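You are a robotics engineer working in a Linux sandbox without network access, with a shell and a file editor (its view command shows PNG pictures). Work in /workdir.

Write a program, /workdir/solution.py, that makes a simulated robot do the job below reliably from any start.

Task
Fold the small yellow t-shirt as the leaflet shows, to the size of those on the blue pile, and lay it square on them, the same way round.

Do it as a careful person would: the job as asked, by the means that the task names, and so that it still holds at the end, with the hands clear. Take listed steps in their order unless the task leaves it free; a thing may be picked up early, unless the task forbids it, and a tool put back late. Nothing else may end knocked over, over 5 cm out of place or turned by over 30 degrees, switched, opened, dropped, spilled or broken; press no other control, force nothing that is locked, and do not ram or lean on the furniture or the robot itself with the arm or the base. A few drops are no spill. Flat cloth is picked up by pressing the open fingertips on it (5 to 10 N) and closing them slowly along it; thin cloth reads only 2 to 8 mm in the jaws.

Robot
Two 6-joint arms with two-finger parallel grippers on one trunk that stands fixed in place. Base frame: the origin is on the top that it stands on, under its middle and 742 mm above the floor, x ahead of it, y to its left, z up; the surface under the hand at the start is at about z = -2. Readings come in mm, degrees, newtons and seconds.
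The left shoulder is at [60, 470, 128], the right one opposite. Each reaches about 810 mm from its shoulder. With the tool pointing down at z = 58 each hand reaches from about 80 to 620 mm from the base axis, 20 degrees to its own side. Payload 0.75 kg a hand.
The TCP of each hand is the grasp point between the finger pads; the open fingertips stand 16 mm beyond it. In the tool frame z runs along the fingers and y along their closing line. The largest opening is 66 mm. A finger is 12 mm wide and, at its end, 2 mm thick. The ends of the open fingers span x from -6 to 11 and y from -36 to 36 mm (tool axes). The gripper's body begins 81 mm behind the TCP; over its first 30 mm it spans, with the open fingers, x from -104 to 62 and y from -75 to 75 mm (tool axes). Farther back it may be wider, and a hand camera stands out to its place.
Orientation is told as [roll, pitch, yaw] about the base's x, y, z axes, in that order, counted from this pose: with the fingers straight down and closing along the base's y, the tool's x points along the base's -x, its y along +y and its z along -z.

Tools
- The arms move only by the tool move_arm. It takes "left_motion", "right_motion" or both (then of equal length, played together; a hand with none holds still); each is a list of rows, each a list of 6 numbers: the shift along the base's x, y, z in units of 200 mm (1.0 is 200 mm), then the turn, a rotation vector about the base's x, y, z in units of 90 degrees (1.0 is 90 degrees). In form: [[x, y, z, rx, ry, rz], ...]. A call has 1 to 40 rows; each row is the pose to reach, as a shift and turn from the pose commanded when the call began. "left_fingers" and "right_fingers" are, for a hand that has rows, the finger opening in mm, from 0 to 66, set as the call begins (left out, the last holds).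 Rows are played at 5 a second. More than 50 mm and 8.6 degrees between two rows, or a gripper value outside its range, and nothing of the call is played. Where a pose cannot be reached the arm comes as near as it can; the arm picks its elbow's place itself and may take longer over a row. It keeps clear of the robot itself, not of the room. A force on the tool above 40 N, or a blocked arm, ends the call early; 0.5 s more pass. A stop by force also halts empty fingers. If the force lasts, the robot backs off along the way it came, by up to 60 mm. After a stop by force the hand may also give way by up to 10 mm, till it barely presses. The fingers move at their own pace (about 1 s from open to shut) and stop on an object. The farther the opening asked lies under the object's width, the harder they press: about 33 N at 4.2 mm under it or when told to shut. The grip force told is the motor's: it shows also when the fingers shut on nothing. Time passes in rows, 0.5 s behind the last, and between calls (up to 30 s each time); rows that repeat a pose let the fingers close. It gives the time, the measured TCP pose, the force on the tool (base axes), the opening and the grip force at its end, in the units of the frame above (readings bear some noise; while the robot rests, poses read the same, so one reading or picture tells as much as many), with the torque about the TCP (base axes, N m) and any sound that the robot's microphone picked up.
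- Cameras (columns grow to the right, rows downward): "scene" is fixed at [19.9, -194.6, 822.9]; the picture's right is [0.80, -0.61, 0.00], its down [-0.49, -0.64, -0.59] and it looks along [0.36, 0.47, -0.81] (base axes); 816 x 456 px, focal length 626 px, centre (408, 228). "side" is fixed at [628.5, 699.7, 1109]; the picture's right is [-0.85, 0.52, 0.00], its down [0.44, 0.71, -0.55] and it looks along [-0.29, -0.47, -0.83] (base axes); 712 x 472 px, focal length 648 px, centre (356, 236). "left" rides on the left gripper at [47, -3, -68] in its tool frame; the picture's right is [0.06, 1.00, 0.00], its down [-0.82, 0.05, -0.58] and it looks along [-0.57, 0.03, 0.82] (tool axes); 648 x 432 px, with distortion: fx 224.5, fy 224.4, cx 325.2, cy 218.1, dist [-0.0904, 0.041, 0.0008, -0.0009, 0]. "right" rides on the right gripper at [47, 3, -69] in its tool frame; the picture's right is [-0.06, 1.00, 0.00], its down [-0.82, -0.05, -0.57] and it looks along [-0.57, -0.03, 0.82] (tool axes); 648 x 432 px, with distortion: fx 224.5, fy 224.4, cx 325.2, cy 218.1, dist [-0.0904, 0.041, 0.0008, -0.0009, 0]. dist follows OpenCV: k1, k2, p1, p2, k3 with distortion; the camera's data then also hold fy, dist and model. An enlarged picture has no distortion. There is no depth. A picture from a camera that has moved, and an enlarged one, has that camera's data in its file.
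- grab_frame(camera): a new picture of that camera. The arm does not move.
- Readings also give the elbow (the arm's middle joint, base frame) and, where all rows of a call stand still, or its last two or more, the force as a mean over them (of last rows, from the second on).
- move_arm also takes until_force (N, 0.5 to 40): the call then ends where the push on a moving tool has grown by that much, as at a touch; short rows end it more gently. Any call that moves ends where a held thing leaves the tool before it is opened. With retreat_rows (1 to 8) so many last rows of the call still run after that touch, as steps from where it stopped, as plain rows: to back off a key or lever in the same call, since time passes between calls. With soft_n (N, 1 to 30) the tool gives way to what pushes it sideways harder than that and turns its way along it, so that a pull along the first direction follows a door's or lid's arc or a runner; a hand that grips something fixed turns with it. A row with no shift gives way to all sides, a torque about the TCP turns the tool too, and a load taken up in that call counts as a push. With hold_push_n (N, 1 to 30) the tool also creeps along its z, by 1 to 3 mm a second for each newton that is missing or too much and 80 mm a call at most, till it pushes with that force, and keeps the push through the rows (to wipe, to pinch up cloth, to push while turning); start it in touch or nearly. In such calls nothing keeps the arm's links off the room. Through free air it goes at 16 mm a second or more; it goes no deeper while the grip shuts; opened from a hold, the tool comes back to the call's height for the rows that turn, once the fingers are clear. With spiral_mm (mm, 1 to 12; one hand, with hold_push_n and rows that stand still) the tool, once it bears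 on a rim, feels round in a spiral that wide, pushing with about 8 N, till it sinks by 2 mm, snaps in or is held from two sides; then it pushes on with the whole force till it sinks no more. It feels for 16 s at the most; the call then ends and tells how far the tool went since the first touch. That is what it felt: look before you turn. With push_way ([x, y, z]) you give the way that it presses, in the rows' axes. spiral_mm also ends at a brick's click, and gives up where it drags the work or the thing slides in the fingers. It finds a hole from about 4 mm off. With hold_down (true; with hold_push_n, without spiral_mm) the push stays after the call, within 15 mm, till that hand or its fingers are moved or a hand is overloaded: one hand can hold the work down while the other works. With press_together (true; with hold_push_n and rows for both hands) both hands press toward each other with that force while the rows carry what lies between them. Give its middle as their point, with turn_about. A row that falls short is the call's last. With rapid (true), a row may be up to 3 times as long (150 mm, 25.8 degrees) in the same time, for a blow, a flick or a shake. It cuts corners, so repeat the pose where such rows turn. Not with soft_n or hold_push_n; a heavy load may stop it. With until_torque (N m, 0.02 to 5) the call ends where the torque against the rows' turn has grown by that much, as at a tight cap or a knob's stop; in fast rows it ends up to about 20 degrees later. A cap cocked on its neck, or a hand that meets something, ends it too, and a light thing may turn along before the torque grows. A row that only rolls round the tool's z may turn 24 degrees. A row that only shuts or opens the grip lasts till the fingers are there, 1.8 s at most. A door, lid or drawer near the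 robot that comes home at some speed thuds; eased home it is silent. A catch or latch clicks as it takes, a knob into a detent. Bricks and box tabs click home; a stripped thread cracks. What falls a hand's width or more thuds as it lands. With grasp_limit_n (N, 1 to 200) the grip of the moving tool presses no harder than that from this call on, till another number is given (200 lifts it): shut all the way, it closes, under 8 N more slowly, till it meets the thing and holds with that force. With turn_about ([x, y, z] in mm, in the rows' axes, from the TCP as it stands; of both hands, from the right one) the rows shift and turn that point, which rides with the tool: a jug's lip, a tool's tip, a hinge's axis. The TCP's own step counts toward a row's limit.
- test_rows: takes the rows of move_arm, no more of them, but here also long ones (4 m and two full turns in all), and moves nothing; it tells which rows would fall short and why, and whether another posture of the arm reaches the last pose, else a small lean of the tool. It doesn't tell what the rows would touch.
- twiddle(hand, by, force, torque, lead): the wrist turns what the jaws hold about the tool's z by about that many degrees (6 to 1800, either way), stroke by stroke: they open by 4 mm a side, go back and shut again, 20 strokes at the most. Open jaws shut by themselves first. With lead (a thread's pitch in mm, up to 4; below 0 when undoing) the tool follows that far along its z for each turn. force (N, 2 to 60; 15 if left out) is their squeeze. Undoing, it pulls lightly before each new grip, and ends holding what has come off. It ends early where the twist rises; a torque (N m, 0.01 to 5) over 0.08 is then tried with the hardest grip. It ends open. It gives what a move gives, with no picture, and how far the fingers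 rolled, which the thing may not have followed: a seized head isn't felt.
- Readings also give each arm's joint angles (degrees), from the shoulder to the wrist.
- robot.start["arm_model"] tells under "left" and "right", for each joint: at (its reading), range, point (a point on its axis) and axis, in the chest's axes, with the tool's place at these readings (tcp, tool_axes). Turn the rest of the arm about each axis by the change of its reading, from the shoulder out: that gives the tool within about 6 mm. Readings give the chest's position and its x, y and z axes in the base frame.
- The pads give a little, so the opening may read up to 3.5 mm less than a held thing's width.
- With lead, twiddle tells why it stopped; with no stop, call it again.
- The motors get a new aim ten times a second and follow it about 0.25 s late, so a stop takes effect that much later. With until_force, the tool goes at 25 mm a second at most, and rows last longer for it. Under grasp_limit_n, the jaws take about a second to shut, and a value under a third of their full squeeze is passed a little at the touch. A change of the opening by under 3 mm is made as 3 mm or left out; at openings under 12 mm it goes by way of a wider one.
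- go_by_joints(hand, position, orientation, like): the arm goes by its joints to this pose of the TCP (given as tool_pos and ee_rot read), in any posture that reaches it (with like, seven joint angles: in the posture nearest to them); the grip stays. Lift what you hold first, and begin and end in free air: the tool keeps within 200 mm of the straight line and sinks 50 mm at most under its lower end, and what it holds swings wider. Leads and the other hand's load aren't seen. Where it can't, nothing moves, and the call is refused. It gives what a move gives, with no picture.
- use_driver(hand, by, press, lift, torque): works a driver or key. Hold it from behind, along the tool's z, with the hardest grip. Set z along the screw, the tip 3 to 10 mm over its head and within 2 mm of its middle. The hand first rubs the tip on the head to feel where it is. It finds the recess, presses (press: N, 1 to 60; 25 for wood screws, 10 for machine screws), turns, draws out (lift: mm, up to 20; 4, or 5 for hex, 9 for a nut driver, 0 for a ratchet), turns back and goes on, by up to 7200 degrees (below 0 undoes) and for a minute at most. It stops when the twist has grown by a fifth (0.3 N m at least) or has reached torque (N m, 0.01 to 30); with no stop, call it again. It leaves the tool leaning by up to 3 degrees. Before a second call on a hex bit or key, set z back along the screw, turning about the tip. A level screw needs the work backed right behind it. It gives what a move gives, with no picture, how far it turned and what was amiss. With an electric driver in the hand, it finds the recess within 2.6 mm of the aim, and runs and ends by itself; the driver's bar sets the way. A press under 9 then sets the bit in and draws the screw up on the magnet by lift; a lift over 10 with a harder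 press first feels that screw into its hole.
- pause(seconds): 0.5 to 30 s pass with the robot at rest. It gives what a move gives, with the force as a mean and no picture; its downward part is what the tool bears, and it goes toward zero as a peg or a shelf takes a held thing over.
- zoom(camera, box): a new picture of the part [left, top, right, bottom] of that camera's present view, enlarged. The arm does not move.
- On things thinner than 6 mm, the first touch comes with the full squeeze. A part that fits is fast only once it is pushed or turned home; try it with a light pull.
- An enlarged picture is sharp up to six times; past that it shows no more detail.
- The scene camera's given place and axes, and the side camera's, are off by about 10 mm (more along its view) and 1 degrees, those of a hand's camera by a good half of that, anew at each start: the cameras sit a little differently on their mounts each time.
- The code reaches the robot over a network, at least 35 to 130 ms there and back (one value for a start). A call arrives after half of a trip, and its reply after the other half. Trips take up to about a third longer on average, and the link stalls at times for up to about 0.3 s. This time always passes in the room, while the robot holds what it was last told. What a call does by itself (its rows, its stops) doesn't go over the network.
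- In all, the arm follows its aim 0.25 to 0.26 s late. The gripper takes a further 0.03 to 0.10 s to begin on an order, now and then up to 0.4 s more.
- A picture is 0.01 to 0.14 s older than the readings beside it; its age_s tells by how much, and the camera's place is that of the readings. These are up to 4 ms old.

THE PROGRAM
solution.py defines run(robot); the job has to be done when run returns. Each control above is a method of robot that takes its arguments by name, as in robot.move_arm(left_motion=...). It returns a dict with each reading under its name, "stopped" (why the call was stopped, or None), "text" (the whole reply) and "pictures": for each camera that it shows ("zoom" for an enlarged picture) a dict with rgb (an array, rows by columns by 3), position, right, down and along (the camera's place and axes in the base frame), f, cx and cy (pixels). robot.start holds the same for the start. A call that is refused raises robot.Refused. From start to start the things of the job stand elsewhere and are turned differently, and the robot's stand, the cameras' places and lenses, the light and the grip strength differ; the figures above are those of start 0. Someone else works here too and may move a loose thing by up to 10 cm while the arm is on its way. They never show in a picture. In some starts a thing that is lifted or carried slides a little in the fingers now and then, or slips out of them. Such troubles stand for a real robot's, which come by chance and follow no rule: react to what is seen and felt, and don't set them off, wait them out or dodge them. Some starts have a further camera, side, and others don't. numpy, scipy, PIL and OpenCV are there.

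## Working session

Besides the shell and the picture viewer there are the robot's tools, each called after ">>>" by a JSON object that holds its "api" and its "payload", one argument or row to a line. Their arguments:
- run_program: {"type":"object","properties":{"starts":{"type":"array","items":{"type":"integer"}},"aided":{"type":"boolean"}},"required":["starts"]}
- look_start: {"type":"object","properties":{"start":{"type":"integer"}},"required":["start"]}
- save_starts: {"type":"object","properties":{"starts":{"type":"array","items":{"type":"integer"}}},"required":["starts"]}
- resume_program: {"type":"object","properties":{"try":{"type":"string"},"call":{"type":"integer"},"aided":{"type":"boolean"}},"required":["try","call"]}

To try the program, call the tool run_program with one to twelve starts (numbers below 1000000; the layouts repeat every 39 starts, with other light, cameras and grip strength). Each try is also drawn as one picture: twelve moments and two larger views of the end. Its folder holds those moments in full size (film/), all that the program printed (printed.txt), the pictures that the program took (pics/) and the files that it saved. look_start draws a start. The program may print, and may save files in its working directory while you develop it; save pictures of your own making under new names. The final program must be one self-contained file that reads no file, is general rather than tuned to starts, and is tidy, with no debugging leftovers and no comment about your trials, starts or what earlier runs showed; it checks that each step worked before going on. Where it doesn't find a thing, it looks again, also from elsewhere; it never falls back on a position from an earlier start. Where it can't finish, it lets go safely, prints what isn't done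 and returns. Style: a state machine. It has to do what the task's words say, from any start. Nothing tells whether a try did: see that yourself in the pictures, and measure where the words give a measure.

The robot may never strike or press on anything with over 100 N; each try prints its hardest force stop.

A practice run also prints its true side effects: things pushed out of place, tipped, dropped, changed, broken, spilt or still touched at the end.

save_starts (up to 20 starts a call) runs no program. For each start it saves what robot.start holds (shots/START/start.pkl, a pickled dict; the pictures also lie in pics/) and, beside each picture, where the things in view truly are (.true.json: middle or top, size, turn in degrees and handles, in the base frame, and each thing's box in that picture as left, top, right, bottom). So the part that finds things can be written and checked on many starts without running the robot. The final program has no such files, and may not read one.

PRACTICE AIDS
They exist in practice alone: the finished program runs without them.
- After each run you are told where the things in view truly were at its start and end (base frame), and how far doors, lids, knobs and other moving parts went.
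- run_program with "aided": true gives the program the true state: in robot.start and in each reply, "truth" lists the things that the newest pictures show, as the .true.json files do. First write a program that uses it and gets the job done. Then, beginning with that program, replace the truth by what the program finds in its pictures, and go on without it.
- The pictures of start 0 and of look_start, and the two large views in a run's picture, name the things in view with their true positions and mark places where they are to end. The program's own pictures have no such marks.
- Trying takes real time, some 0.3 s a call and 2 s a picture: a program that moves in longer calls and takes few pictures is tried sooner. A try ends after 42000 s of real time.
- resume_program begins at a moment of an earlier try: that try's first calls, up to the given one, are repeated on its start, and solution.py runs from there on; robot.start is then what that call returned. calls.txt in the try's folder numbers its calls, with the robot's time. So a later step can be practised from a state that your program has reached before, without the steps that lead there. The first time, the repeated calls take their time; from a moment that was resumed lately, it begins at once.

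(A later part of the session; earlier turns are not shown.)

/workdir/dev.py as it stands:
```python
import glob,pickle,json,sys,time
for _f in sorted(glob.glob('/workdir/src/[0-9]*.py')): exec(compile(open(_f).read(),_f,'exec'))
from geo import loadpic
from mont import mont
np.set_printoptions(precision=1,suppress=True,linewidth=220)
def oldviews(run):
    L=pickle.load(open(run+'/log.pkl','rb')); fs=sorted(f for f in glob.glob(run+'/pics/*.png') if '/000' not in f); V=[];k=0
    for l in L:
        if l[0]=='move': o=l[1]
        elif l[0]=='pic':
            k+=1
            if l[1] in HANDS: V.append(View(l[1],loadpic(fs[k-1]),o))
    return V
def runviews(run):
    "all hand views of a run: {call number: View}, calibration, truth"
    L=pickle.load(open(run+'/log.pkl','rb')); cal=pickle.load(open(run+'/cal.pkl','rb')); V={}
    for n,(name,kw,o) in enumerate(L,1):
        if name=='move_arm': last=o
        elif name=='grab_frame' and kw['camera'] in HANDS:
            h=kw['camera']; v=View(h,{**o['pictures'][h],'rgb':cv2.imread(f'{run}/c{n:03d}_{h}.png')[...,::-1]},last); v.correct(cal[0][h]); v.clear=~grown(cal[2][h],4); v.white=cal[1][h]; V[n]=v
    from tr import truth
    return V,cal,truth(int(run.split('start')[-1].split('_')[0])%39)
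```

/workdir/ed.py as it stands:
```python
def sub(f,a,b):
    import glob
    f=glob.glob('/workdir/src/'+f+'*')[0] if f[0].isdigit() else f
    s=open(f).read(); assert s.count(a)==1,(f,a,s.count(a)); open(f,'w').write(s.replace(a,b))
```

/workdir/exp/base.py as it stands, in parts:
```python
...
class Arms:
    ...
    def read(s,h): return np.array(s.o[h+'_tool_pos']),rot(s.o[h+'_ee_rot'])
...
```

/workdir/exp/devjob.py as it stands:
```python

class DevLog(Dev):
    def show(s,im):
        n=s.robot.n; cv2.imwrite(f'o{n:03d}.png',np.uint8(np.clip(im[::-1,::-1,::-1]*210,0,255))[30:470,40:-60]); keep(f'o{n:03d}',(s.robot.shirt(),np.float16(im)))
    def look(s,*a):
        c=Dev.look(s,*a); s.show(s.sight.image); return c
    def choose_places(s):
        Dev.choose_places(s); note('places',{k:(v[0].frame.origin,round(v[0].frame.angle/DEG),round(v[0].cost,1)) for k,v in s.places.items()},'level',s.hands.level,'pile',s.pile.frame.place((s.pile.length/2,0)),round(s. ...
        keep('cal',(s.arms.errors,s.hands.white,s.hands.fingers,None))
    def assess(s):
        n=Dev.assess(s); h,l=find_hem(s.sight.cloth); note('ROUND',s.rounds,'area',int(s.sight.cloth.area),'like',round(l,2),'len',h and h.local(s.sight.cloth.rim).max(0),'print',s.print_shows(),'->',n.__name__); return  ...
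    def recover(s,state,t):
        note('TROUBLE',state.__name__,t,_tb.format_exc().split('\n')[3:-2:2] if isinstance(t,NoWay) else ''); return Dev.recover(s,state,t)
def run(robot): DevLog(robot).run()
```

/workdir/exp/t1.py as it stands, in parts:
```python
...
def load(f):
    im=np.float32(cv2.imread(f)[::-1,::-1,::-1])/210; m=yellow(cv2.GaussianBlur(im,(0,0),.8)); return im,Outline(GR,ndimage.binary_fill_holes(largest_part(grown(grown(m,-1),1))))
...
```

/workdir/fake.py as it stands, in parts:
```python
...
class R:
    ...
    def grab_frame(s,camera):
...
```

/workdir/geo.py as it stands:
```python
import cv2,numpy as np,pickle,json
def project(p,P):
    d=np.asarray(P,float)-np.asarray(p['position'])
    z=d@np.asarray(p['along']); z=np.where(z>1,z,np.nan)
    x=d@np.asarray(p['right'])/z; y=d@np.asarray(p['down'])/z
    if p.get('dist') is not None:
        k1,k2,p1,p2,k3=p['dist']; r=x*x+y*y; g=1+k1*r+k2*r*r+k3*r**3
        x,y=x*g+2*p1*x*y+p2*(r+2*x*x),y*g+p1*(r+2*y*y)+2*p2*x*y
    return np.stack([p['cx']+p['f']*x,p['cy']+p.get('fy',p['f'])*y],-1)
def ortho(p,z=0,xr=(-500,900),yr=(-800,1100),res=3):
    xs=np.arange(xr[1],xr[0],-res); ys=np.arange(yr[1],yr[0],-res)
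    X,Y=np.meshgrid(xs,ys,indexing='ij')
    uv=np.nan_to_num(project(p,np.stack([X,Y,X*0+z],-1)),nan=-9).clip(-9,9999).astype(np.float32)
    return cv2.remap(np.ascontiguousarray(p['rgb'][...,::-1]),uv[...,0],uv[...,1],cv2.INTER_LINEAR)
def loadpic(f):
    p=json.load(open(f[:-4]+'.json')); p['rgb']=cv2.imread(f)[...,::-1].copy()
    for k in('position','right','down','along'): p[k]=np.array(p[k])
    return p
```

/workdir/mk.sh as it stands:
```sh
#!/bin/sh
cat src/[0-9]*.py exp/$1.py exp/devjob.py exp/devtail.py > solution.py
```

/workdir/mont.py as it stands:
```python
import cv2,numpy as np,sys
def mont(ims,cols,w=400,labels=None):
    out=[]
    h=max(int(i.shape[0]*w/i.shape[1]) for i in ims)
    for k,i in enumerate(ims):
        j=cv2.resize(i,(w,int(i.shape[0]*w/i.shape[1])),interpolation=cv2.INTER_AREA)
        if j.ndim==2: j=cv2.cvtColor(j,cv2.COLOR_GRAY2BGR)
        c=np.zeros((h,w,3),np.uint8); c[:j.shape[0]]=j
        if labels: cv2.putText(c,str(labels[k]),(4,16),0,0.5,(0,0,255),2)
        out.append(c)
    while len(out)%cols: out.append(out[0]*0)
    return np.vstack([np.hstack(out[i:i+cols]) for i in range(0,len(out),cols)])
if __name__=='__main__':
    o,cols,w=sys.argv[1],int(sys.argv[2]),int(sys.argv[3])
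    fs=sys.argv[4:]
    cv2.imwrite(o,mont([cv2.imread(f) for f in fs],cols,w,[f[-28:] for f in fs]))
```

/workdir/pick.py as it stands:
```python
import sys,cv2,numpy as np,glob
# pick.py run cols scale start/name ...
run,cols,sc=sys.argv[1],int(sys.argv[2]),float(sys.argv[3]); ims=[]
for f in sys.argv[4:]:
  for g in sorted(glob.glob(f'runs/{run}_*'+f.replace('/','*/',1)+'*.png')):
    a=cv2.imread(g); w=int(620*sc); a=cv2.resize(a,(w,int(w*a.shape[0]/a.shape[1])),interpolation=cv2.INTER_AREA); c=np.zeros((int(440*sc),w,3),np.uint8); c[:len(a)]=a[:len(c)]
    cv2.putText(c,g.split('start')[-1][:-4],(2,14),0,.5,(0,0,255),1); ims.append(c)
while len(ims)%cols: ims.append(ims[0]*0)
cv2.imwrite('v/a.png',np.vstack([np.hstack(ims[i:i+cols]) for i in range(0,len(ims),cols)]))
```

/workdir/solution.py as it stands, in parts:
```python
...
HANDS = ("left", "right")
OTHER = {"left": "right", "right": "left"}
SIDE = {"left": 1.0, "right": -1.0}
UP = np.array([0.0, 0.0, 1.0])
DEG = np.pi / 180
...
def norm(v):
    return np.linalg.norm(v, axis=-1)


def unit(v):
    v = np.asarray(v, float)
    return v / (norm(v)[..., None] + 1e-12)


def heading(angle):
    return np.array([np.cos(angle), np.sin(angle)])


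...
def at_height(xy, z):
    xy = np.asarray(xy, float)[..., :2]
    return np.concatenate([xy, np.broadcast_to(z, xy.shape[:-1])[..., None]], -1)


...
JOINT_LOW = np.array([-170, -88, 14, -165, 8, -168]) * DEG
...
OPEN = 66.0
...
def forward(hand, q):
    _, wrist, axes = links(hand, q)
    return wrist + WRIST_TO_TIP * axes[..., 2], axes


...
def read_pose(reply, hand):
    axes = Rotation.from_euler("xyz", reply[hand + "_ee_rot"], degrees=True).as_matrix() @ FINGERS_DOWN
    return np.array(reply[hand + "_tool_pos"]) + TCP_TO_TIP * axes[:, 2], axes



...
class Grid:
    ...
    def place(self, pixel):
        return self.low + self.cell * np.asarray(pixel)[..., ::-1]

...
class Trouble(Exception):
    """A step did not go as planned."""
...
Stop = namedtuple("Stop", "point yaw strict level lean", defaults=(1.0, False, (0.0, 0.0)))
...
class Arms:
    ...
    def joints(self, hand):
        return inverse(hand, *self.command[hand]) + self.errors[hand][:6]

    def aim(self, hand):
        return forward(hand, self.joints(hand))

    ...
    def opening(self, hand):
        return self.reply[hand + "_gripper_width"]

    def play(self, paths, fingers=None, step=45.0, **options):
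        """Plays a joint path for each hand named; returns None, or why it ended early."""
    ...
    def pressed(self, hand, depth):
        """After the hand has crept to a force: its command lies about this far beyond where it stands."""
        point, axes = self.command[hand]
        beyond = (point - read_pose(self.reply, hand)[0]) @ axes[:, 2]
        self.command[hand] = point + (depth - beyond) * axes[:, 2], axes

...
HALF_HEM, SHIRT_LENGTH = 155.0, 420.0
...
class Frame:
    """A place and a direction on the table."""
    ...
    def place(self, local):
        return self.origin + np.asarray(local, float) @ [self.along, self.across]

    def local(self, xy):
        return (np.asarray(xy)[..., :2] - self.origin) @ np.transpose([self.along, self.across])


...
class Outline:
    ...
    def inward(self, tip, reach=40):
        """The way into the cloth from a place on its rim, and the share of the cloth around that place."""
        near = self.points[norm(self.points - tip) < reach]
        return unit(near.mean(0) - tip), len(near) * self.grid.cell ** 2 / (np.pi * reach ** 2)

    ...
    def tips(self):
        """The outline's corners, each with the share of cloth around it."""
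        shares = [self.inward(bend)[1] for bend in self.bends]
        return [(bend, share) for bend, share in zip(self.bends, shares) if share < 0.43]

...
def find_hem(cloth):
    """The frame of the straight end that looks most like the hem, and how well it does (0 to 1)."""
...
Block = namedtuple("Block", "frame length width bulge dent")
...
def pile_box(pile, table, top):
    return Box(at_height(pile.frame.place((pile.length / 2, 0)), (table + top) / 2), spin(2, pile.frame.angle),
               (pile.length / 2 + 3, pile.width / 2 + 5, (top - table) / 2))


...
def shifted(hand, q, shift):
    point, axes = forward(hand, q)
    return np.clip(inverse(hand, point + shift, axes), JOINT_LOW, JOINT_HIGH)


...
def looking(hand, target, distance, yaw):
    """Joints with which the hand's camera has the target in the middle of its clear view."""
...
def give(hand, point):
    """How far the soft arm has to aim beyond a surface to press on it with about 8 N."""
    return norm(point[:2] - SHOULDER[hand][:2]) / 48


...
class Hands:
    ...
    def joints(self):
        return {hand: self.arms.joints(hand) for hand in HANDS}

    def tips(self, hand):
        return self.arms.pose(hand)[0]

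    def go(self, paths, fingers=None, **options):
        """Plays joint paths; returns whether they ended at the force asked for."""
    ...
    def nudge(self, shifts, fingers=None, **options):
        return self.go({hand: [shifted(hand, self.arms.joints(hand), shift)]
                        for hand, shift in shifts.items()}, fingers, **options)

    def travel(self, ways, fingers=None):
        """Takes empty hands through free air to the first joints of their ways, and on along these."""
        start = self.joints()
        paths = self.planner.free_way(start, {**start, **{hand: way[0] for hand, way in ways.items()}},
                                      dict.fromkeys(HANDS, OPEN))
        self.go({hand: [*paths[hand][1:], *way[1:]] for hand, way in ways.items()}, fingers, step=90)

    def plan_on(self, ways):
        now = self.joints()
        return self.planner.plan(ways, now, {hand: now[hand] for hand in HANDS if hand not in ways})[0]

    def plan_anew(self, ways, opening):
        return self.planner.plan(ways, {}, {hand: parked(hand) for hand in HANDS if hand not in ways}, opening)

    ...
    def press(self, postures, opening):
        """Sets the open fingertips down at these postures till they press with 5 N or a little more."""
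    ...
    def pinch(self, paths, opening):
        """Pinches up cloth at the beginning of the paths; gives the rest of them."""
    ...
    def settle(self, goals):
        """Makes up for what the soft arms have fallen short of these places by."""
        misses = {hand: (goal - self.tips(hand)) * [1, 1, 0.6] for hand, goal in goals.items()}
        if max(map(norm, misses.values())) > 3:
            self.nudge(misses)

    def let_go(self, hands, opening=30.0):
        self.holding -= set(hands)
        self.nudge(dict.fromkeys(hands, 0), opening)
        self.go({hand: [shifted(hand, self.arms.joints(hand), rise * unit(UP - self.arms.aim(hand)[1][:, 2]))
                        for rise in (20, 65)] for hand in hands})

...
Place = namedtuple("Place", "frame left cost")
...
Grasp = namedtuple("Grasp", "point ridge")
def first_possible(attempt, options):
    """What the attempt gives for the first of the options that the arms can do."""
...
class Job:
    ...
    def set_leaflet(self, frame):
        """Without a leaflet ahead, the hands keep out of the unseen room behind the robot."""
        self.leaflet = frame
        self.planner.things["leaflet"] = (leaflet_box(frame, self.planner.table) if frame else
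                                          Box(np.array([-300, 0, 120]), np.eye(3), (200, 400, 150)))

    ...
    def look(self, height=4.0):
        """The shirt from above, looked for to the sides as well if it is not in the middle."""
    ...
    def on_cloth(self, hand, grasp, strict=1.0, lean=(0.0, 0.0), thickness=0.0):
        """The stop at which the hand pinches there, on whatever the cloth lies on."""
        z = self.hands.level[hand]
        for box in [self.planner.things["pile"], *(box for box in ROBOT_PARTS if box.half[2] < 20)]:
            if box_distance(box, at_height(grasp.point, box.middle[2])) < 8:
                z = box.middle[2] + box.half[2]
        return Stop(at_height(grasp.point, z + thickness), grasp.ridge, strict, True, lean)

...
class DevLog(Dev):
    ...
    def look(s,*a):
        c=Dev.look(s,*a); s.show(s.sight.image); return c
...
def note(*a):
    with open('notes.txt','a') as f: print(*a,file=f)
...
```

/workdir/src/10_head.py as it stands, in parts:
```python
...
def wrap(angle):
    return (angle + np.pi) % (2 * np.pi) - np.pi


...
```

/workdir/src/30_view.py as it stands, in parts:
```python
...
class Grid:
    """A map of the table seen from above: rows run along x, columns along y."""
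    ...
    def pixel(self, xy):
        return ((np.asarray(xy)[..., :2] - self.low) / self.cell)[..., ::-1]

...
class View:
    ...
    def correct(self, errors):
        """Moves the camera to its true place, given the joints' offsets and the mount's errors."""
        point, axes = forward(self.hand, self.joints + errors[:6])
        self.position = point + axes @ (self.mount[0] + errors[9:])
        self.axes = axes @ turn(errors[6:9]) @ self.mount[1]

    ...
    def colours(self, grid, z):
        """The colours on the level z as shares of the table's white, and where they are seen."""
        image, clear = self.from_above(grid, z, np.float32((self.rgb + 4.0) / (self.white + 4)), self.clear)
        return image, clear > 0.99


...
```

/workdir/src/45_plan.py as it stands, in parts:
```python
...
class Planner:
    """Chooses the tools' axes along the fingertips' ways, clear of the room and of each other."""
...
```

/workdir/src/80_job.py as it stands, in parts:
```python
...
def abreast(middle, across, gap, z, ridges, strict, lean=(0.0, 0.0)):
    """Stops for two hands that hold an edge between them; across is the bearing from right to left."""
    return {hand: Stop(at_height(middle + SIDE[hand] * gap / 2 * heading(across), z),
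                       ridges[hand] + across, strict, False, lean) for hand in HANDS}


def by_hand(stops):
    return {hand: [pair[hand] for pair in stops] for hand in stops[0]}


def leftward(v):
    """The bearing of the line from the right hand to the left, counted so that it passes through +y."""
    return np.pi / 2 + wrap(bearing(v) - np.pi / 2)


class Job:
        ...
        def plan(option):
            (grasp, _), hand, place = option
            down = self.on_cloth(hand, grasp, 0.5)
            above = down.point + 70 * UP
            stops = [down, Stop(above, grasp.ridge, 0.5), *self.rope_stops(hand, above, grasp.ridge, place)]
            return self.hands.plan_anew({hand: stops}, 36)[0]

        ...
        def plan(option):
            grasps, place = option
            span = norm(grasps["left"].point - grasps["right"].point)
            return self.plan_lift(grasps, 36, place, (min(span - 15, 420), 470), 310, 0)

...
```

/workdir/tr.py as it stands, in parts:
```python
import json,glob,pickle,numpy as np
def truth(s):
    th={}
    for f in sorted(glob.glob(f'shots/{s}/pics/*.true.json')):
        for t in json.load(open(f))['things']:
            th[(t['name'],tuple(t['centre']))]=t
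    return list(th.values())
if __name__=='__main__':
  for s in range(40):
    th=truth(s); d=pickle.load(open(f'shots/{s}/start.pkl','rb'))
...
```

```bash
cd /workdir && python3 - <<'E'
from ed import sub
sub('20','[-170, -88, 14, -165, 8, -168]','[-170, -88, 25, -165, 8, -168]')
sub('20','out of reach the elbow comes out straight."""','out of reach the elbow comes out just past its limit."""')
sub('20','np.clip(bend, -1, 1)','np.clip(bend, -1, np.cos(JOINT_LOW[2] - 0.06))')
sub('50','''            fault = self.reply["stopped"] or next(
                (line for line in self.reply["text"].splitlines() if "out of reach" in line), None)
            for hand, path in rows.items():
                self.command[hand] = read_pose(self.reply, hand) if fault else path[:begin + 40][-1]
''','''            fault = self.reply["stopped"]
            for hand, path in rows.items():
                wanted, reached = path[:begin + 40][-1], read_pose(self.reply, hand)
                short = hand + " hand out of reach" in self.reply["text"]
                self.command[hand] = reached if short or self.reply["stopped"] else wanted
                if short and norm(reached[0] - wanted[0]) > 30:
                    fault = fault or "the %s hand cannot reach there" % hand
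''')
sub('70','''    def pinch(self, paths, opening):
        """Pinches up cloth at the beginning of the paths; gives the rest of them."""
        self.press({hand: path[0] for hand, path in paths.items()}, opening)
        self.holding |= set(paths)
        fault = self.arms.play({hand: [self.arms.joints(hand)] for hand in paths}, 0, hold_push_n=5)
        if fault:
            self.nudge(dict.fromkeys(paths, 0), 0)
        for hand in [] if fault else paths:
            self.arms.pressed(hand, give(hand, self.tips(hand)))
        if min(map(self.arms.opening, paths)) < 0.5:
            self.let_go(paths)
            raise Trouble("the pinch caught nothing")
        return {hand: path[1:] for hand, path in paths.items()}
''','''    def pinch(self, paths, opening, inward):
        """Pinches up cloth at the beginning of the paths, or farther inward; gives the rest of the paths."""
        empty = list(paths)
        for deeper in (0, 11, 24):
            self.press({hand: shifted(hand, paths[hand][0], at_height(deeper * inward[hand], 0.0))
                        for hand in empty}, opening)
            if self.arms.play({hand: [self.arms.joints(hand)] for hand in empty}, 0, hold_push_n=5):
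                self.nudge(dict.fromkeys(empty, 0), 0)
            else:
                for hand in empty:
                    self.arms.pressed(hand, give(hand, self.tips(hand)))
            self.holding |= {hand for hand in empty if self.arms.opening(hand) >= 0.7}
            empty = [hand for hand in empty if hand not in self.holding]
            if not empty:
                return {hand: path[1:] for hand, path in paths.items()}
            self.nudge(dict.fromkeys(empty, 45 * UP))
        self.nudge(dict.fromkeys(paths, 15 * UP))
        self.let_go(paths)
        raise Trouble("the pinch caught nothing")
''')
sub('70','''        self.go({hand: [shifted(hand, self.arms.joints(hand), rise * unit(UP - self.arms.aim(hand)[1][:, 2]))
                        for rise in (20, 65)] for hand in hands})''','''        self.go({hand: [shifted(hand, self.arms.joints(hand), rise * UP - 6 * self.arms.aim(hand)[1][:, 2])
                        for rise in (15, 60)] for hand in hands})''')
sub('80','''        middle = self.places["flat"][0].frame.place((SHIRT_LENGTH / 2, 0))
        views = []
        for x, y in (np.clip(middle, [200, -110], [280, 110]), (200, -170), (200, 170)):
            self.hands.travel({hand: [looking(hand, np.array([x, y + SIDE[hand] * 115, 0]), 440,
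                                              -SIDE[hand] * np.pi / 2)] for hand in HANDS}, OPEN)
''','''        views, aside = [], -25 * np.sign(self.pile.frame.origin[1])
        for x, y in ((230, 175), (330, 400), (300, 110)):
            self.hands.travel({hand: [looking(hand, np.array([x, aside + SIDE[hand] * y, 0]), 430,
                                              -SIDE[hand] * np.pi / 2)] for hand in HANDS}, OPEN)
''')
sub('80','''            return self.hands.plan_anew({hand: stops}, 36)[0]

        paths = first_possible(plan, itertools.product(corners, (first, OTHER[first]), self.places["rope"][:3]))
        self.hands.go(self.hands.pinch(paths, 36), step=70)''','''            return self.hands.plan_anew({hand: stops}, 36)[0]

        paths = first_possible(plan, itertools.product(corners, (first, OTHER[first]), self.places["rope"][:3]))
        self.hands.go(self.pinch(paths, 36), step=70)''')
sub('80','paths = self.hands.pinch(paths, opening)','paths = self.pinch(paths, opening)')
sub('80','''    def corners(self):''','''    def pinch(self, paths, opening):
        cloth = self.sight.cloth
        nearest = {hand: cloth.rim[norm(cloth.rim - forward(hand, path[0])[0][:2]).argmin()]
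                   for hand, path in paths.items()}
        return self.hands.pinch(paths, opening, {hand: cloth.inward(point)[0] for hand, point in nearest.items()})

    def corners(self):''')
E
cat > exp/r1.py <<'E'
import re as _re
class Dev(Job):
    def restore(s,run,call):
        d='/workdir/runs/'+run; cal=_pk.load(open(d+'/cal.pkl','rb')); s.arms.errors,s.hands.white,s.hands.fingers=cal[:3]
        t=[l for l in open(d+'/notes.txt') if l.startswith('places')][-1].replace('np.float64','').replace('None','0 0 0'); x=[float(v) for v in _re.findall(r'-?\d+\.?\d*',t)]
        flat=Frame(x[8:10],x[10]*DEG); s.hands.level=dict(left=x[12],right=x[13]); s.planner.table=(x[12]+x[13])/2
        s.pile=Block(Frame(np.array(x[14:16])-x[17]/2*heading(x[16]*DEG),x[16]*DEG),*x[17:21]); s.pile_top=x[21]; s.planner.things['pile']=pile_box(s.pile,s.planner.table,s.pile_top+5)
        s.set_leaflet(Frame(x[22:24],x[24]*DEG) if x[22] else None); s.places={'flat':[Place(flat,1,0)]}
        X,Y=np.clip(flat.place((210,0)),[200,-110],[280,110])
        for h in HANDS:
            p,A=s.arms.command[h]; s.arms.command[h]=p+6*UP,A
    def arc(s,h,a,crease,yaw,allow=10,z1=14,n=6,lean=.4,hf=.85):
        u,v=crease.local(a); R=-u; e=R-allow
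        return [s.on_cloth(h,Grasp(a,yaw),1,lean*crease.along)]+[Stop(at_height(crease.place(((u+e)/2-(e-u)/2*np.cos(t),v)),s.hands.level[h]+z1*t/np.pi+hf*R*np.sin(t)),yaw,1,False,lean*crease.along*np.cos(t)) for t in np.linspace(0,np.pi,n+1)[1:]]
    def snap(s):
        for c in('scene','side'):
            if c in s.cams: s.robot.grab_frame(camera=c)
    def fold(s,P,crease,opening=30,yaw=0,**k):
        H=s.hands; W={h:s.arc(h,p,crease,crease.angle+np.pi/2+yaw,**k) for h,p in P.items()}; Q=s.pinch(H.plan_anew(W,opening)[0],opening)
        W={h:s.arc(h,H.tips(h)[:2],crease,crease.angle+np.pi/2+yaw,**k)[1:] for h in P}; Q=H.plan_on(W); n=len(W[list(P)[0]])//2
        H.go({h:q[:n] for h,q in Q.items()},step=35); s.snap(); H.go({h:q[n:] for h,q in Q.items()},step=35)
        H.settle({h:w[-1].point for h,w in W.items()}); s.snap(); H.let_go(W,22)
    def run(s):
        t=s.robot.start['time']; note(_os.getcwd(),t); s.cams=['scene']; H=s.hands
        run={'1050':150,'1020':131,'1031':81}; r=[k for k in run if k in _os.getcwd()][0]; s.restore('010_start'+r,run[r])
        c=s.look(); fr=find_hem(c)[0]; sd={h:np.sign(fr.across[1])*SIDE[h] for h in HANDS}; F=89
        cr=lambda g:Frame(fr.place((0,g*F)),fr.angle-g*np.pi/2)
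        def edge(u,g):
            R=fr.local(s.sight.cloth.rim); R=R[(abs(R[:,0]-u)<6)&(R[:,1]*g>0)]; return fr.place((u,g*(abs(R[:,1]).max()-8)))
        def cuff(g):
            R=fr.local(s.sight.cloth.rim)*[1,g]; R=R[(R[:,0]>190)&(R[:,0]<390)&(R[:,1]>0)]; d=heading(105*DEG); e=R[R@d>(R@d).max()-20]; return fr.place((e.mean(0)-9*d)*[1,g])
        L,R=sd['left'],sd['right']
        if r=='1050':
            s.fold({'left':edge(22,R),'right':cuff(R)},cr(R)); s.look()
            s.fold({'left':fr.place((235,L*143))},cr(L)); s.look()
        if r=='1020':
            s.fold({'left':edge(30,R),'right':fr.place((340,R*147))},cr(R)); s.look()
            s.fold({'left':fr.place((290,L*150))},cr(L),allow=0); s.look()
        if r=='1031':
            s.fold({'right':edge(190,R)},cr(R),hf=1.); s.look()
            s.fold({'left':edge(215,L)},cr(L),opening=66,yaw=np.pi/2); s.look()
E
cat > exp/devjob0.py <<'E'
E
./mk.sh r1; python3 -c "exec(open('solution.py').read())"
```

```text
(no output)
```

>>> {"api": "resume_program", "payload": {
  "try": "010_start1050",
  "call": 150,
  "aided": true
}}

```text
start 1050: the program ran to its end; ended at 256 s after 42 calls; force stops 0; side effects: none; picture: runs/011_start1050/film.png
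truly, at the start (base frame, mm): small yellow t-shirt middle [295.0, 64.0, 17.0], its own corners (two of the hem, then the upper outer ends) [[240.0, 65.0, -2.0], [301.0, 67.0, -3.0], [298.0, -6.0, -4.0], [306.0, 186.0, -3.0]], the middle of its top edge [352.0, 75.0, -3.0], 22% lying open; folded blue t-shirt middle [197.0, -262.0, 26.0], turned -93.0 degrees; leaflet middle [585.0, 33.0, 128.0], turned -111.0 degrees; folded blue t-shirt middle [195.0, -272.0, 5.0], turned -96.0 degrees
truly, at the end (base frame, mm): small yellow t-shirt middle [281.0, 86.0, 5.0], its own corners (two of the hem, then the upper outer ends) [[464.0, 222.0, 4.0], [478.0, 52.0, 11.0], [193.0, 92.0, 16.0], [180.0, 203.0, 7.0]], the middle of its top edge [84.0, 76.0, 0.0], 58% lying open; folded blue t-shirt middle [194.0, -260.0, 26.0], turned -91.0 degrees; folded blue t-shirt middle [195.0, -272.0, 5.0], turned -96.0 degrees
```

>>> {"api": "resume_program", "payload": {
  "try": "010_start1020",
  "call": 131,
  "aided": true
}}

```text
start 1020: the program ran to its end; ended at 247 s after 50 calls; force stops 0; side effects: kid pile was pushed out of place; picture: runs/012_start1020/film.png
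truly, at the start (base frame, mm): small yellow t-shirt middle [264.0, 90.0, 21.0], its own corners (two of the hem, then the upper outer ends) [[218.0, 59.0, 3.0], [267.0, 97.0, 1.0], [307.0, 35.0, 1.0], [201.0, 196.0, 1.0]], the middle of its top edge [303.0, 133.0, 1.0], 22% lying open; folded blue t-shirt middle [263.0, -234.0, 31.0], turned -97.0 degrees; folded blue t-shirt middle [261.0, -248.0, 10.0], turned -100.0 degrees; leaflet middle [611.0, 93.0, 132.0], turned -101.0 degrees
truly, at the end (base frame, mm): small yellow t-shirt middle [254.0, 100.0, 9.0], its own corners (two of the hem, then the upper outer ends) [[415.0, 260.0, 28.0], [424.0, 86.0, 11.0], [132.0, -31.0, 4.0], [134.0, 193.0, 15.0]], the middle of its top edge [56.0, 97.0, 2.0], 56% lying open; folded blue t-shirt middle [329.0, -223.0, 31.0], turned -106.0 degrees; folded blue t-shirt middle [236.0, -252.0, 10.0], turned -104.0 degrees; leaflet middle [611.0, 93.0, 132.0], turned -101.0 degrees
```

>>> {"api": "resume_program", "payload": {
  "try": "010_start1031",
  "call": 81,
  "aided": true
}}

```text
start 1031: the program ran to its end; ended at 138 s after 38 calls; force stops 0; side effects: none; picture: runs/013_start1031/film.png
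truly, at the start (base frame, mm): small yellow t-shirt middle [163.0, -100.0, 17.0], its own corners (two of the hem, then the upper outer ends) [[214.0, -77.0, -2.0], [159.0, -106.0, -3.0], [131.0, -38.0, -4.0], [206.0, -216.0, -3.0]], the middle of its top edge [117.0, -135.0, -3.0], 22% lying open; folded blue t-shirt middle [99.0, 237.0, 26.0], turned 90.0 degrees; folded blue t-shirt middle [101.0, 247.0, 5.0], turned 88.0 degrees
truly, at the end (base frame, mm): small yellow t-shirt middle [249.0, -117.0, 4.0], its own corners (two of the hem, then the upper outer ends) [[55.0, -222.0, 10.0], [133.0, 58.0, 8.0], [269.0, 38.0, 4.0], [336.0, -265.0, 15.0]], the middle of its top edge [437.0, -123.0, -3.0], 64% lying open; folded blue t-shirt middle [99.0, 237.0, 26.0], turned 90.0 degrees; folded blue t-shirt middle [101.0, 247.0, 5.0], turned 88.0 degrees
```

```bash
cd /workdir; ls -d runs/01[1-9]*; for r in runs/01[1-9]*; do stat -c %y $r/notes.txt; tail -2 $r/notes.txt | cut -c1-150; grep "^#.*rows" $r/notes.txt | sed -n '1p;$p' | cut -c1-30; done
```

```text
runs/011_start1050
runs/012_start1020
runs/013_start1031
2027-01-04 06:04:46.018549850 +0000
#42 pic right
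  truth own [[464, 222, 4], [478, 52, 11], [193, 92, 16], [180, 203, 7]] neck [84.0, 76.0, 0.0] open 0.58 top 38.0 {}
#1 211.5s/1 rows 3 l:[233 203 
#40 256.0s/190 rows 3 l:[326 4
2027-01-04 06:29:36.854621121 +0000
#50 pic right
  truth own [[415, 260, 28], [424, 86, 11], [132, -31, 4], [134, 193, 15]] neck [56.0, 97.0, 2.0] open 0.56 top 49.0 {}
#1 195.8s/1 rows 3 l:[231 216 
#48 246.2s/436 rows 5 l:[285 1
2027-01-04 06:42:24.518657820 +0000
#38 pic right
  truth own [[55, -222, 10], [133, 58, 8], [269, 38, 4], [336, -265, 15]] neck [437.0, -123.0, -3.0] open 0.64 top 39.0 {}
#1 103.9s/8 rows 3 l:[231 166 
#36 137.7s/289 rows 3 l:[328 3
```

```bash
cd /workdir && python3 pick.py '01[123]' 3 .85 1050/o 1020/o 1031/o; cp v/a.png v/b.png; python3 pick.py '01[123]' 4 .78 '1050/c*scene' '1020/c*scene' '1031/c*scene'; grep -v pic runs/012*/notes.txt | cut -c1-140 | head -42
```

```text
/workdir/runs/012_start1020 194.4
#1 195.8s/1 rows 3 l:[231 216 341] F[ 2.3 -2.4  3. ] w65.9/0 r:[ 226 -164  345] F[1.5 3.3 2.4] w65.9/0 
#4 197.6s/4 rows 3 l:[333 441 344] F[ 2.3 -0.1  2.5] w65.9/0 r:[ 327 -388  350] F[2.8 1.  3.1] w65.9/0 
#7 200.0s/8 rows 5 l:[286 172 342] F[-2.5  2.6 -3.9] w65.9/0 r:[ 273 -139  347] F[-2.1 -2.8 -3.4] w65.9/0 
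  truth own [[443, 274, 24], [427, -38, 8], [135, -77, 23], [144, 277, 1]] neck [56.0, 99.0, 3.0] open 0.86 top 30.0 {}
#10 203.8s/14 rows 10 l:[427 -36  37] F[ 0.  -1.5  1.2] w30.0/0 r:[121 -56  46] F[-0.5  1.1  0.3] w29.6/0 
#11 205.2s/22 rows 4 l:[433 -45   5] F[-0.7 -0.6  7.3] w30.0/0 r:[121 -47   6] F[-0.5  0.6  0.7] w29.6/0 
#12 206.1s/30 rows 1 r:[121 -46   3] F[-0.1  0.2  2.5] w29.6/0 
#13 206.9s/39 rows 1 r:[121 -45   2] F[ 1.2 -1.1  6.7] w29.2/0 
#14 212.6s/111 rows 1 l:[434 -45   5] F[1.1 0.  6.4] w2.2/29 r:[121 -46   2] F[ 0.1 -0.3  6.5] w2.2/8 
#15 214.5s/131 rows 6 l:[425  18  36] F[ 4.1 -4.4  0. ] w2.2/29 r:[117  -6  60] F[ 0.2 -4.3 -0.5] w2.2/7 
#17 215.9s/141 rows 3 l:[421  70   5] F[ 1.4 -4.   3.6] w2.2/30 r:[116  43  19] F[ 0.2 -4.6  0.8] w2.2/8 
#18 216.8s/148 rows 1 l:[432  69  17] F[-3.6  3.8  0.5] w2.2/29 r:[117  57  15] F[-0.7 -5.1  0.5] w2.2/7 
#20 218.0s/166 rows 1 l:[432  69  17] F[-4.5  3.8  0. ] w22.2/0 r:[117  58  14] F[ 0.5 -2.5  1.1] w22.2/0 
#21 219.2s/178 rows 3 l:[432  71  61] F[-0.5  1.5 -2. ] w22.2/0 r:[118  56  57] F[ 0.5 -0.1 -0.9] w22.2/0 
#22 221.9s/182 rows 10 l:[231 214 344] F[ 1.3 -1.9  3.3] w65.5/0 r:[ 221 -173  356] F[1.3 0.5 0.1] w65.9/0 
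#25 223.7s/185 rows 3 l:[327 442 345] F[ 3.7 -0.6  2.6] w65.5/0 r:[ 326 -388  348] F[1.6 0.6 2.6] w65.9/0 
#28 226.0s/189 rows 5 l:[283 174 346] F[-1.9  2.7 -2.4] w65.5/0 r:[ 274 -139  346] F[-1.7 -3.2 -2.5] w65.9/0 
  truth own [[449, 256, 28], [428, 81, 11], [132, -30, 4], [153, 273, 1]] neck [57.0, 97.0, 2.0] open 0.71 top 35.0 {}
#31 229.1s/194 rows 7 l:[166 257  45] F[ 1.  -0.6  1.2] w30.3/0 r:[ 275 -422  270] F[2.8 0.3 1.4] w65.9/0 
#32 230.6s/209 rows 4 l:[170 253   6] F[ 0.2 -0.1  1.9] w30.3/0 
#33 231.9s/231 rows 1 l:[171 252   3] F[-0.5 -0.7  5.2] w29.2/0 
#34 233.7s/269 rows 1 l:[171 252   2] F[-0.4  0.7  5.5] w3.3/29 
#35 235.4s/317 rows 5 l:[165 201  57] F[-0.9  2.1 -0.7] w3.0/29 
#37 236.8s/354 rows 3 l:[165 143  14] F[-1.1  2.7  0.5] w3.0/28 
#38 237.7s/384 rows 1 l:[171 130  12] F[-0.5  2.3  0.6] w3.0/29 
#40 238.9s/420 rows 1 l:[171 130  12] F[-0.2  3.2  0. ] w22.2/0 
#41 240.2s/428 rows 3 l:[171 129  67] F[-0.5  0.1 -1.4] w22.2/0 
#42 242.0s/429 rows 6 l:[227 215 334] F[-0.5  0.2 -1.6] w65.9/0 r:[ 225 -173  350] F[-1.3 -2.7 -2.8] w65.9/0 
#45 243.9s/432 rows 3 l:[329 441 343] F[2.5 1.  2.7] w65.9/0 r:[ 324 -387  349] F[ 2.9 -0.3  2.9] w65.9/0 
#48 246.2s/436 rows 5 l:[285 172 340] F[-1.7  2.8 -3. ] w65.9/0 r:[ 274 -138  346] F[-1.8 -3.1 -3.7] w65.9/0 
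  truth own [[415, 260, 28], [424, 86, 11], [132, -31, 4], [134, 193, 15]] neck [56.0, 97.0, 2.0] open 0.56 top 49.0 {}
```

View /workdir/v/b.png

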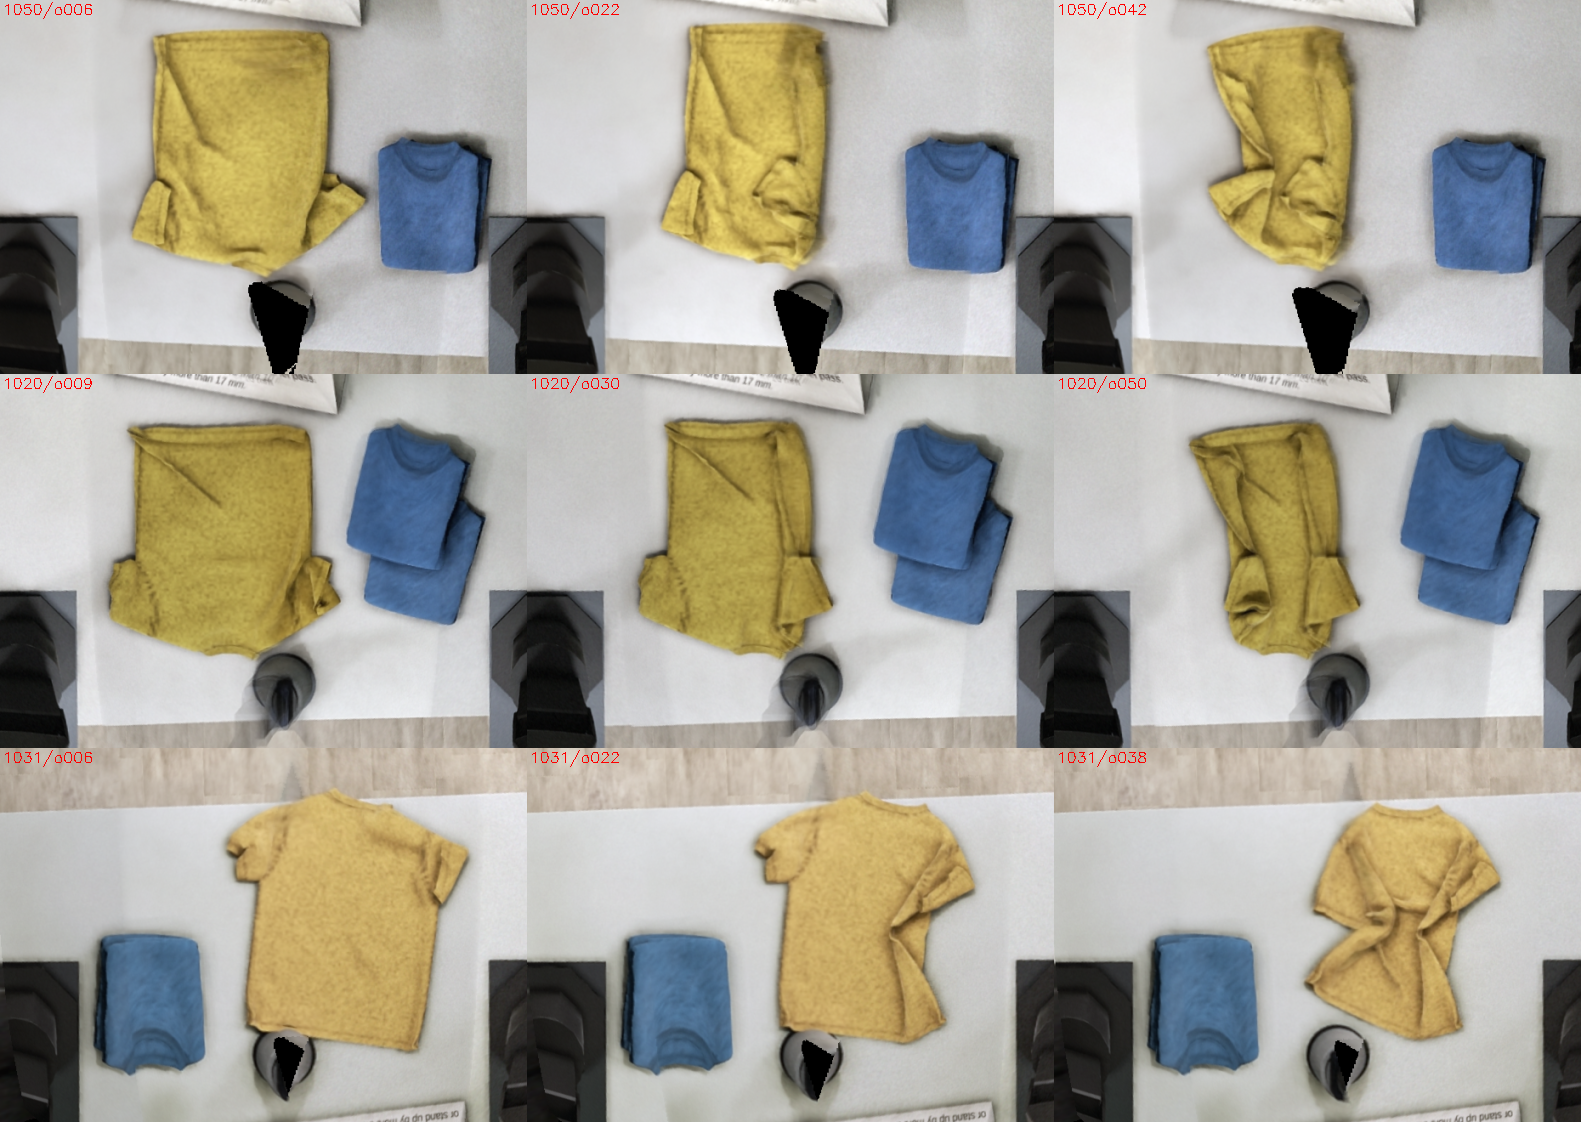

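View /workdir/v/a.png

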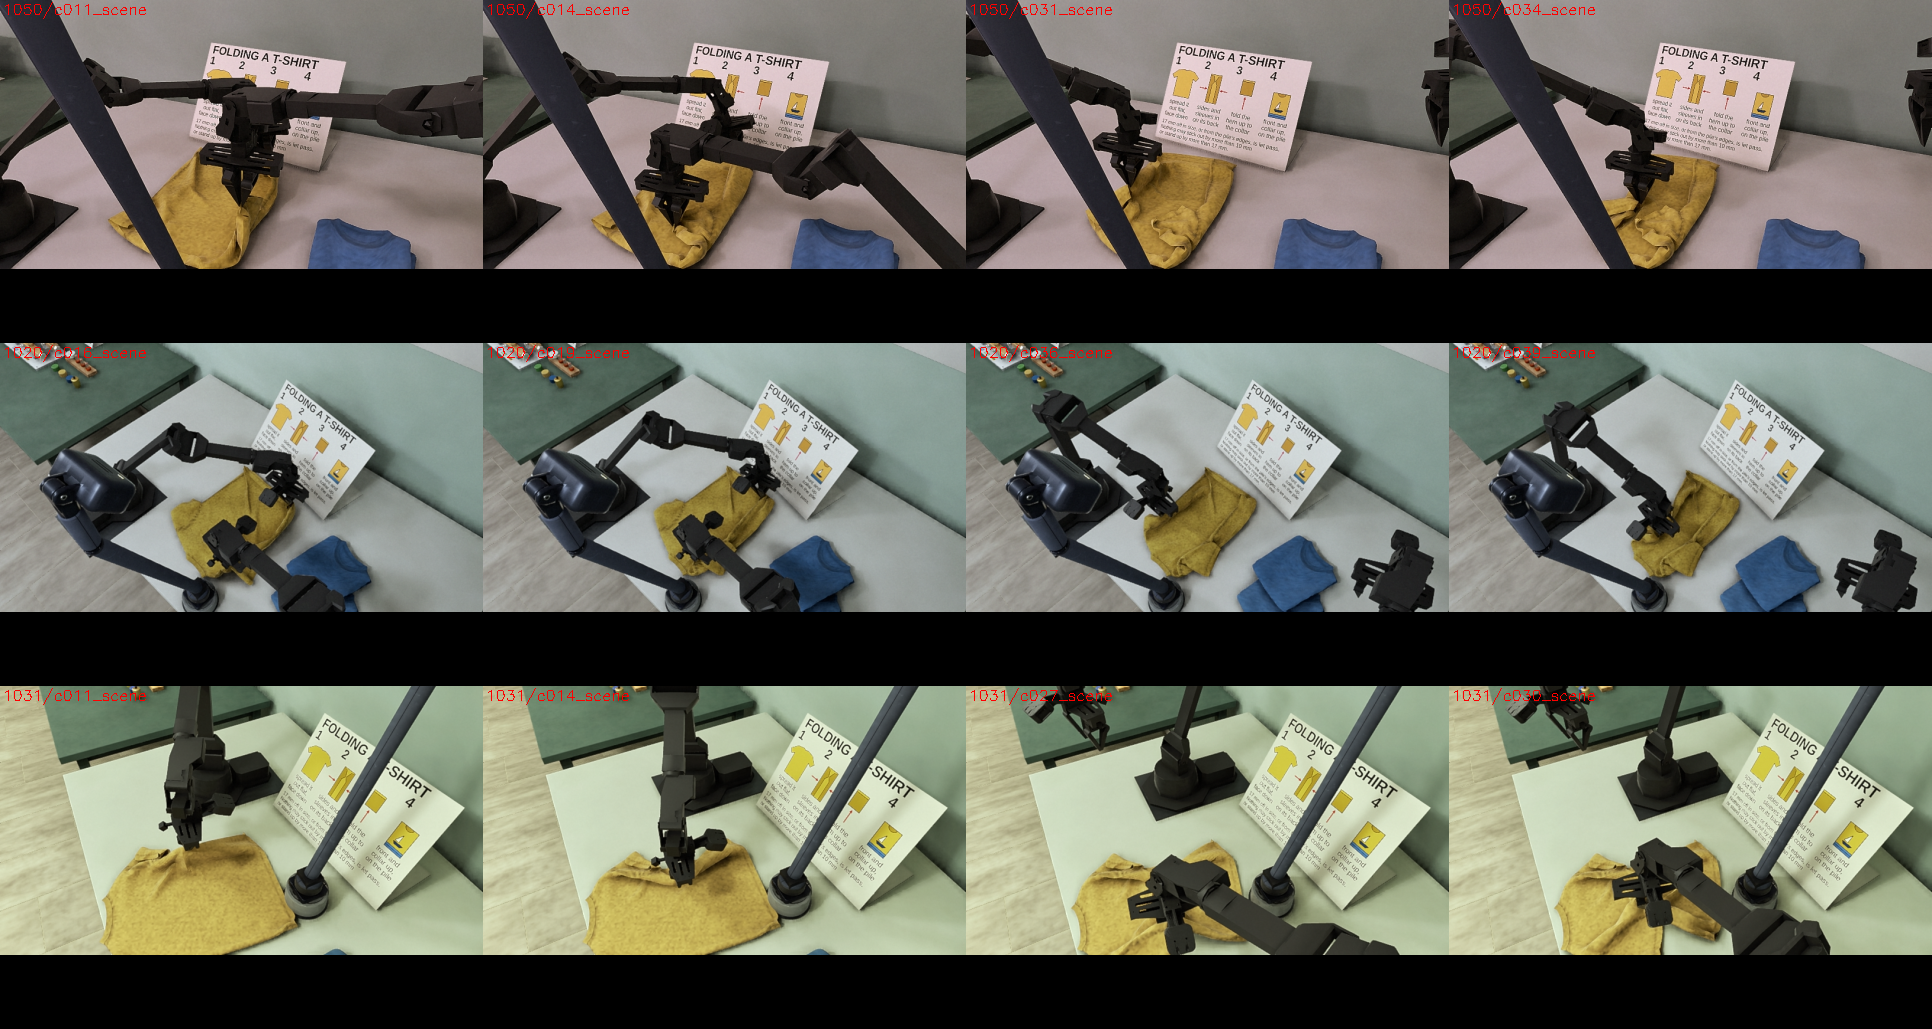

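```bash
cd /workdir && grep -o "leaflet .*" runs/010*/notes.txt | sed 's/runs.010_start//;s/.notes.txt//;s/array//' | paste -sd' ' | cut -c1-1200; cat > exp/t6.py <<'E'
exec(open('dev.py').read())
from tr import truth
def scene(s):
    th=truth(s); p=[t for t in th if 'blue' in t['name']]; l=[t for t in th if t['name']=='leaflet']
    if not p: return None,None
    p=max(p,key=lambda t:t['centre'][2]); a=wrap(p['yaw']*DEG+np.pi/2); pile=Block(Frame(np.array(p['centre'][:2])-109*heading(a),a),218,178,0,0); leaf=None
    if l and l[0]['centre'][0]>0: a=l[0]['yaw']*DEG+np.pi/2; leaf=Frame(np.array(l[0]['centre'][:2])-94*heading(a),a)
    return pile,leaf
if __name__=='__main__':
  for s in range(39):
    pile,leaf=scene(s)
    if pile is None: print(s,None); continue
    P=Planner(); P.things['pile']=pile_box(pile,0,40); pf=pile.frame; out=[]
    for ue,dr,dep,gp in((14,-1,200,140),(175,1,175,150)):
        a1=leftward(pf.across*np.sign(pf.across[1])); down=[(ue-dr*(dep+10),40+dep+30),*np.linspace((ue-dr*(dep+10),40+dep),(ue-dr*20,70),6),(ue,53)]; best=99
        for y in(0,np.pi/2):
            try: best=min(best,P.plan(by_hand([abreast(pf.place((u,0)),a1,gp,z,dict(left=y,right=y),.5) for u,z in down]),{},{},15)[1])
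            except NoWay: pass
        out.append(round(float(best),1))
    print(s,np.int_(pf.place((109,0))),round(pf.angle/DEG),'leaf',leaf and (*np.int_(leaf.origin).tolist(),round(leaf.angle/DEG)),out)
E
python3 exp/t6.py | paste - - 
```

```text
1015:leaflet (([475.1,  -5.2]), -6) 1019:leaflet (([401.4, 135.7]), -13) 1019:leaflet (([515.7, 130.8]), -2) 1020:leaflet (([521.9, 112. ]), -10) 1024:leaflet (([401.1, 166.8]), 22) 1024:leaflet (([499.9, 164.5]), 0) 1025:leaflet (([511. , -77.1]), 17) 1031:leaflet None 1033:leaflet (([485.4, -81.5]), -1) 1035:leaflet (([461.5, 101.9]), 5) 1035:leaflet (([506.3, 106.2]), -1) 1036:leaflet (([491.7,  35.9]), -23) 1036:leaflet (([533.4,  -9.9]), -8) 1037:leaflet (([347.4, 189.3]), -2) 1037:leaflet (([479.7, 199.1]), -1) 1050:leaflet (([501.8,  74.6]), -20) 1050:leaflet (([539.2,  75.4]), -8) 1051:leaflet None
0 [ 251 -131] -2 leaf (487, 90, -9) [0.2, 0.1]	1 [ 107 -246] 4 leaf (470, -19, -7) [0.5, 0.7]
2 [212 209] 172 leaf None [0.3, 0.2]	3 [ 317 -132] 14 leaf (460, 226, -7) [0.2, 0.1]
4 [ 123 -211] 7 leaf (400, 28, -12) [0.3, 0.5]	5 [  -6 -202] -12 leaf (403, 157, -13) [0.9, 1.3]
6 [ 263 -234] -7 leaf (518, 109, -11) [0.4, 0.3]	7 [  89 -189] 13 leaf (355, 94, -13) [0.4, 0.5]
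8 [ 280 -120] 16 leaf (523, 207, -7) [0.2, 0.1]	9 [193 184] -156 leaf None [0.2, 0.3]
10 [  42 -217] -11 leaf (403, 157, 22) [0.7, 0.6]	11 [ 206 -255] 10 leaf (518, -93, 16) [0.4, 0.5]
12 [ 165 -208] -2 leaf (492, 126, 5) [0.2, 0.3]	13 [ 250 -193] -2 leaf (548, 65, 5) [0.3, 0.2]
14 [ 159 -246] -17 leaf (441, 35, 14) [0.5, 0.5]	15 [ 268 -182] -30 leaf (441, 255, 0) [0.4, 0.2]
16 [154 226] 152 leaf None [0.5, 0.2]	17 [ 99 237] -180 leaf None [0.7, 0.4]
18 [ 120 -227] 21 leaf (507, -21, 12) [0.3, 0.6]	19 [ 240 -256] -3 leaf (488, -81, 0) [0.5, 0.4]
20 [ 153 -246] -15 leaf (389, 146, -13) [0.5, 0.5]	21 [ 263 -245] -9 leaf (462, 94, 4) [0.5, 0.4]
22 [ 173 -243] -31 leaf (489, 27, -24) [0.9, 0.4]	23 [ 106 -237] -19 leaf (352, 196, -3) [0.6, 0.4]
24 None	25 [  67 -225] 20 leaf (434, 68, -10) [0.4, 0.8]
26 [ 162 -206] 2 leaf (496, 102, -2) [0.2, 0.3]	27 [ 270 -179] 10 leaf (424, 55, 11) [0.2, 0.1]
28 [  92 -214] -4 leaf (480, 55, -12) [0.4, 0.4]	29 [142 181] 178 leaf None [0.3, 0.1]
30 [ 213 -235] -20 leaf (457, -134, 23) [0.5, 0.4]	31 [ 171 -151] -6 leaf (480, 110, -7) [0.2, 0.1]
32 [ 107 -200] -9 leaf (477, 29, -18) [0.3, 0.3]	33 [  45 -247] 10 leaf (406, 135, 6) [0.7, 0.7]
34 [255 143] -178 leaf None [0.1, 0.1]	35 [ 222 -237] -24 leaf (476, -51, 10) [0.7, 0.4]
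36 [ 197 -262] -3 leaf (497, 66, -21) [0.5, 0.5]	37 [272 250] 168 leaf None [0.4, 0.4]
38 [ 190 -200] 27 leaf (413, 129, -8) [0.2, 0.3]	
```

```bash
cd /workdir && python3 - <<'E'
exec(open('dev.py').read())
V,cal,th=runviews('runs/010_start1020'); v={'left':V[61],'right':V[62]}
G=Grid((-60,-400),(560,480),4.); ims=[]
for (xl,yl,xr,yr,d,dy) in [(230,200,230,-150,430,0),(250,240,230,-130,450,0),(250,220,230,-130,460,0),(270,220,200,-130,460,0),(250,220,230,-130,460,.25),(250,220,230,-130,460,-.25),(250,230,230,-150,490,0),(250,200,230,-120,450,0)]:
    best=np.zeros(G.shape)
    try:
      for h,t in(('left',(xl,yl,0)),('right',(xr,yr,0))):
        q=looking(h,np.array(t),d,-SIDE[h]*np.pi/2+dy); v[h].joints=q; v[h].correct(np.zeros(12)); seen=v[h].colours(G,0)[1]
        best=np.maximum(best,seen*-unit(at_height(G.xy,0)-v[h].position)[...,2]); print(h,round(np.arccos(-forward(h,q)[1][2,2])/DEG),end=' ')
    except NoWay: print('no')
    a=cv2.applyColorMap(np.uint8(np.clip((best-.6)/.4,0,1)*255),cv2.COLORMAP_JET); a[best==0]=0
    cv2.polylines(a,[np.int32(G.pixel([(20,-200),(490,-200),(490,360),(20,360)]))],True,(255,255,255)); ims.append(a[::-1,::-1]); print()
cv2.imwrite('v/a.png',np.vstack([np.hstack(ims[:4]),np.hstack(ims[4:])]))
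E
```

```text
left 0 right 0 
left 3 right 3 
left 3 right 6 
left 3 right 6 
left 3 right 6 
left 3 right 6 
left 9 right 9 
left 3 right 3 
```

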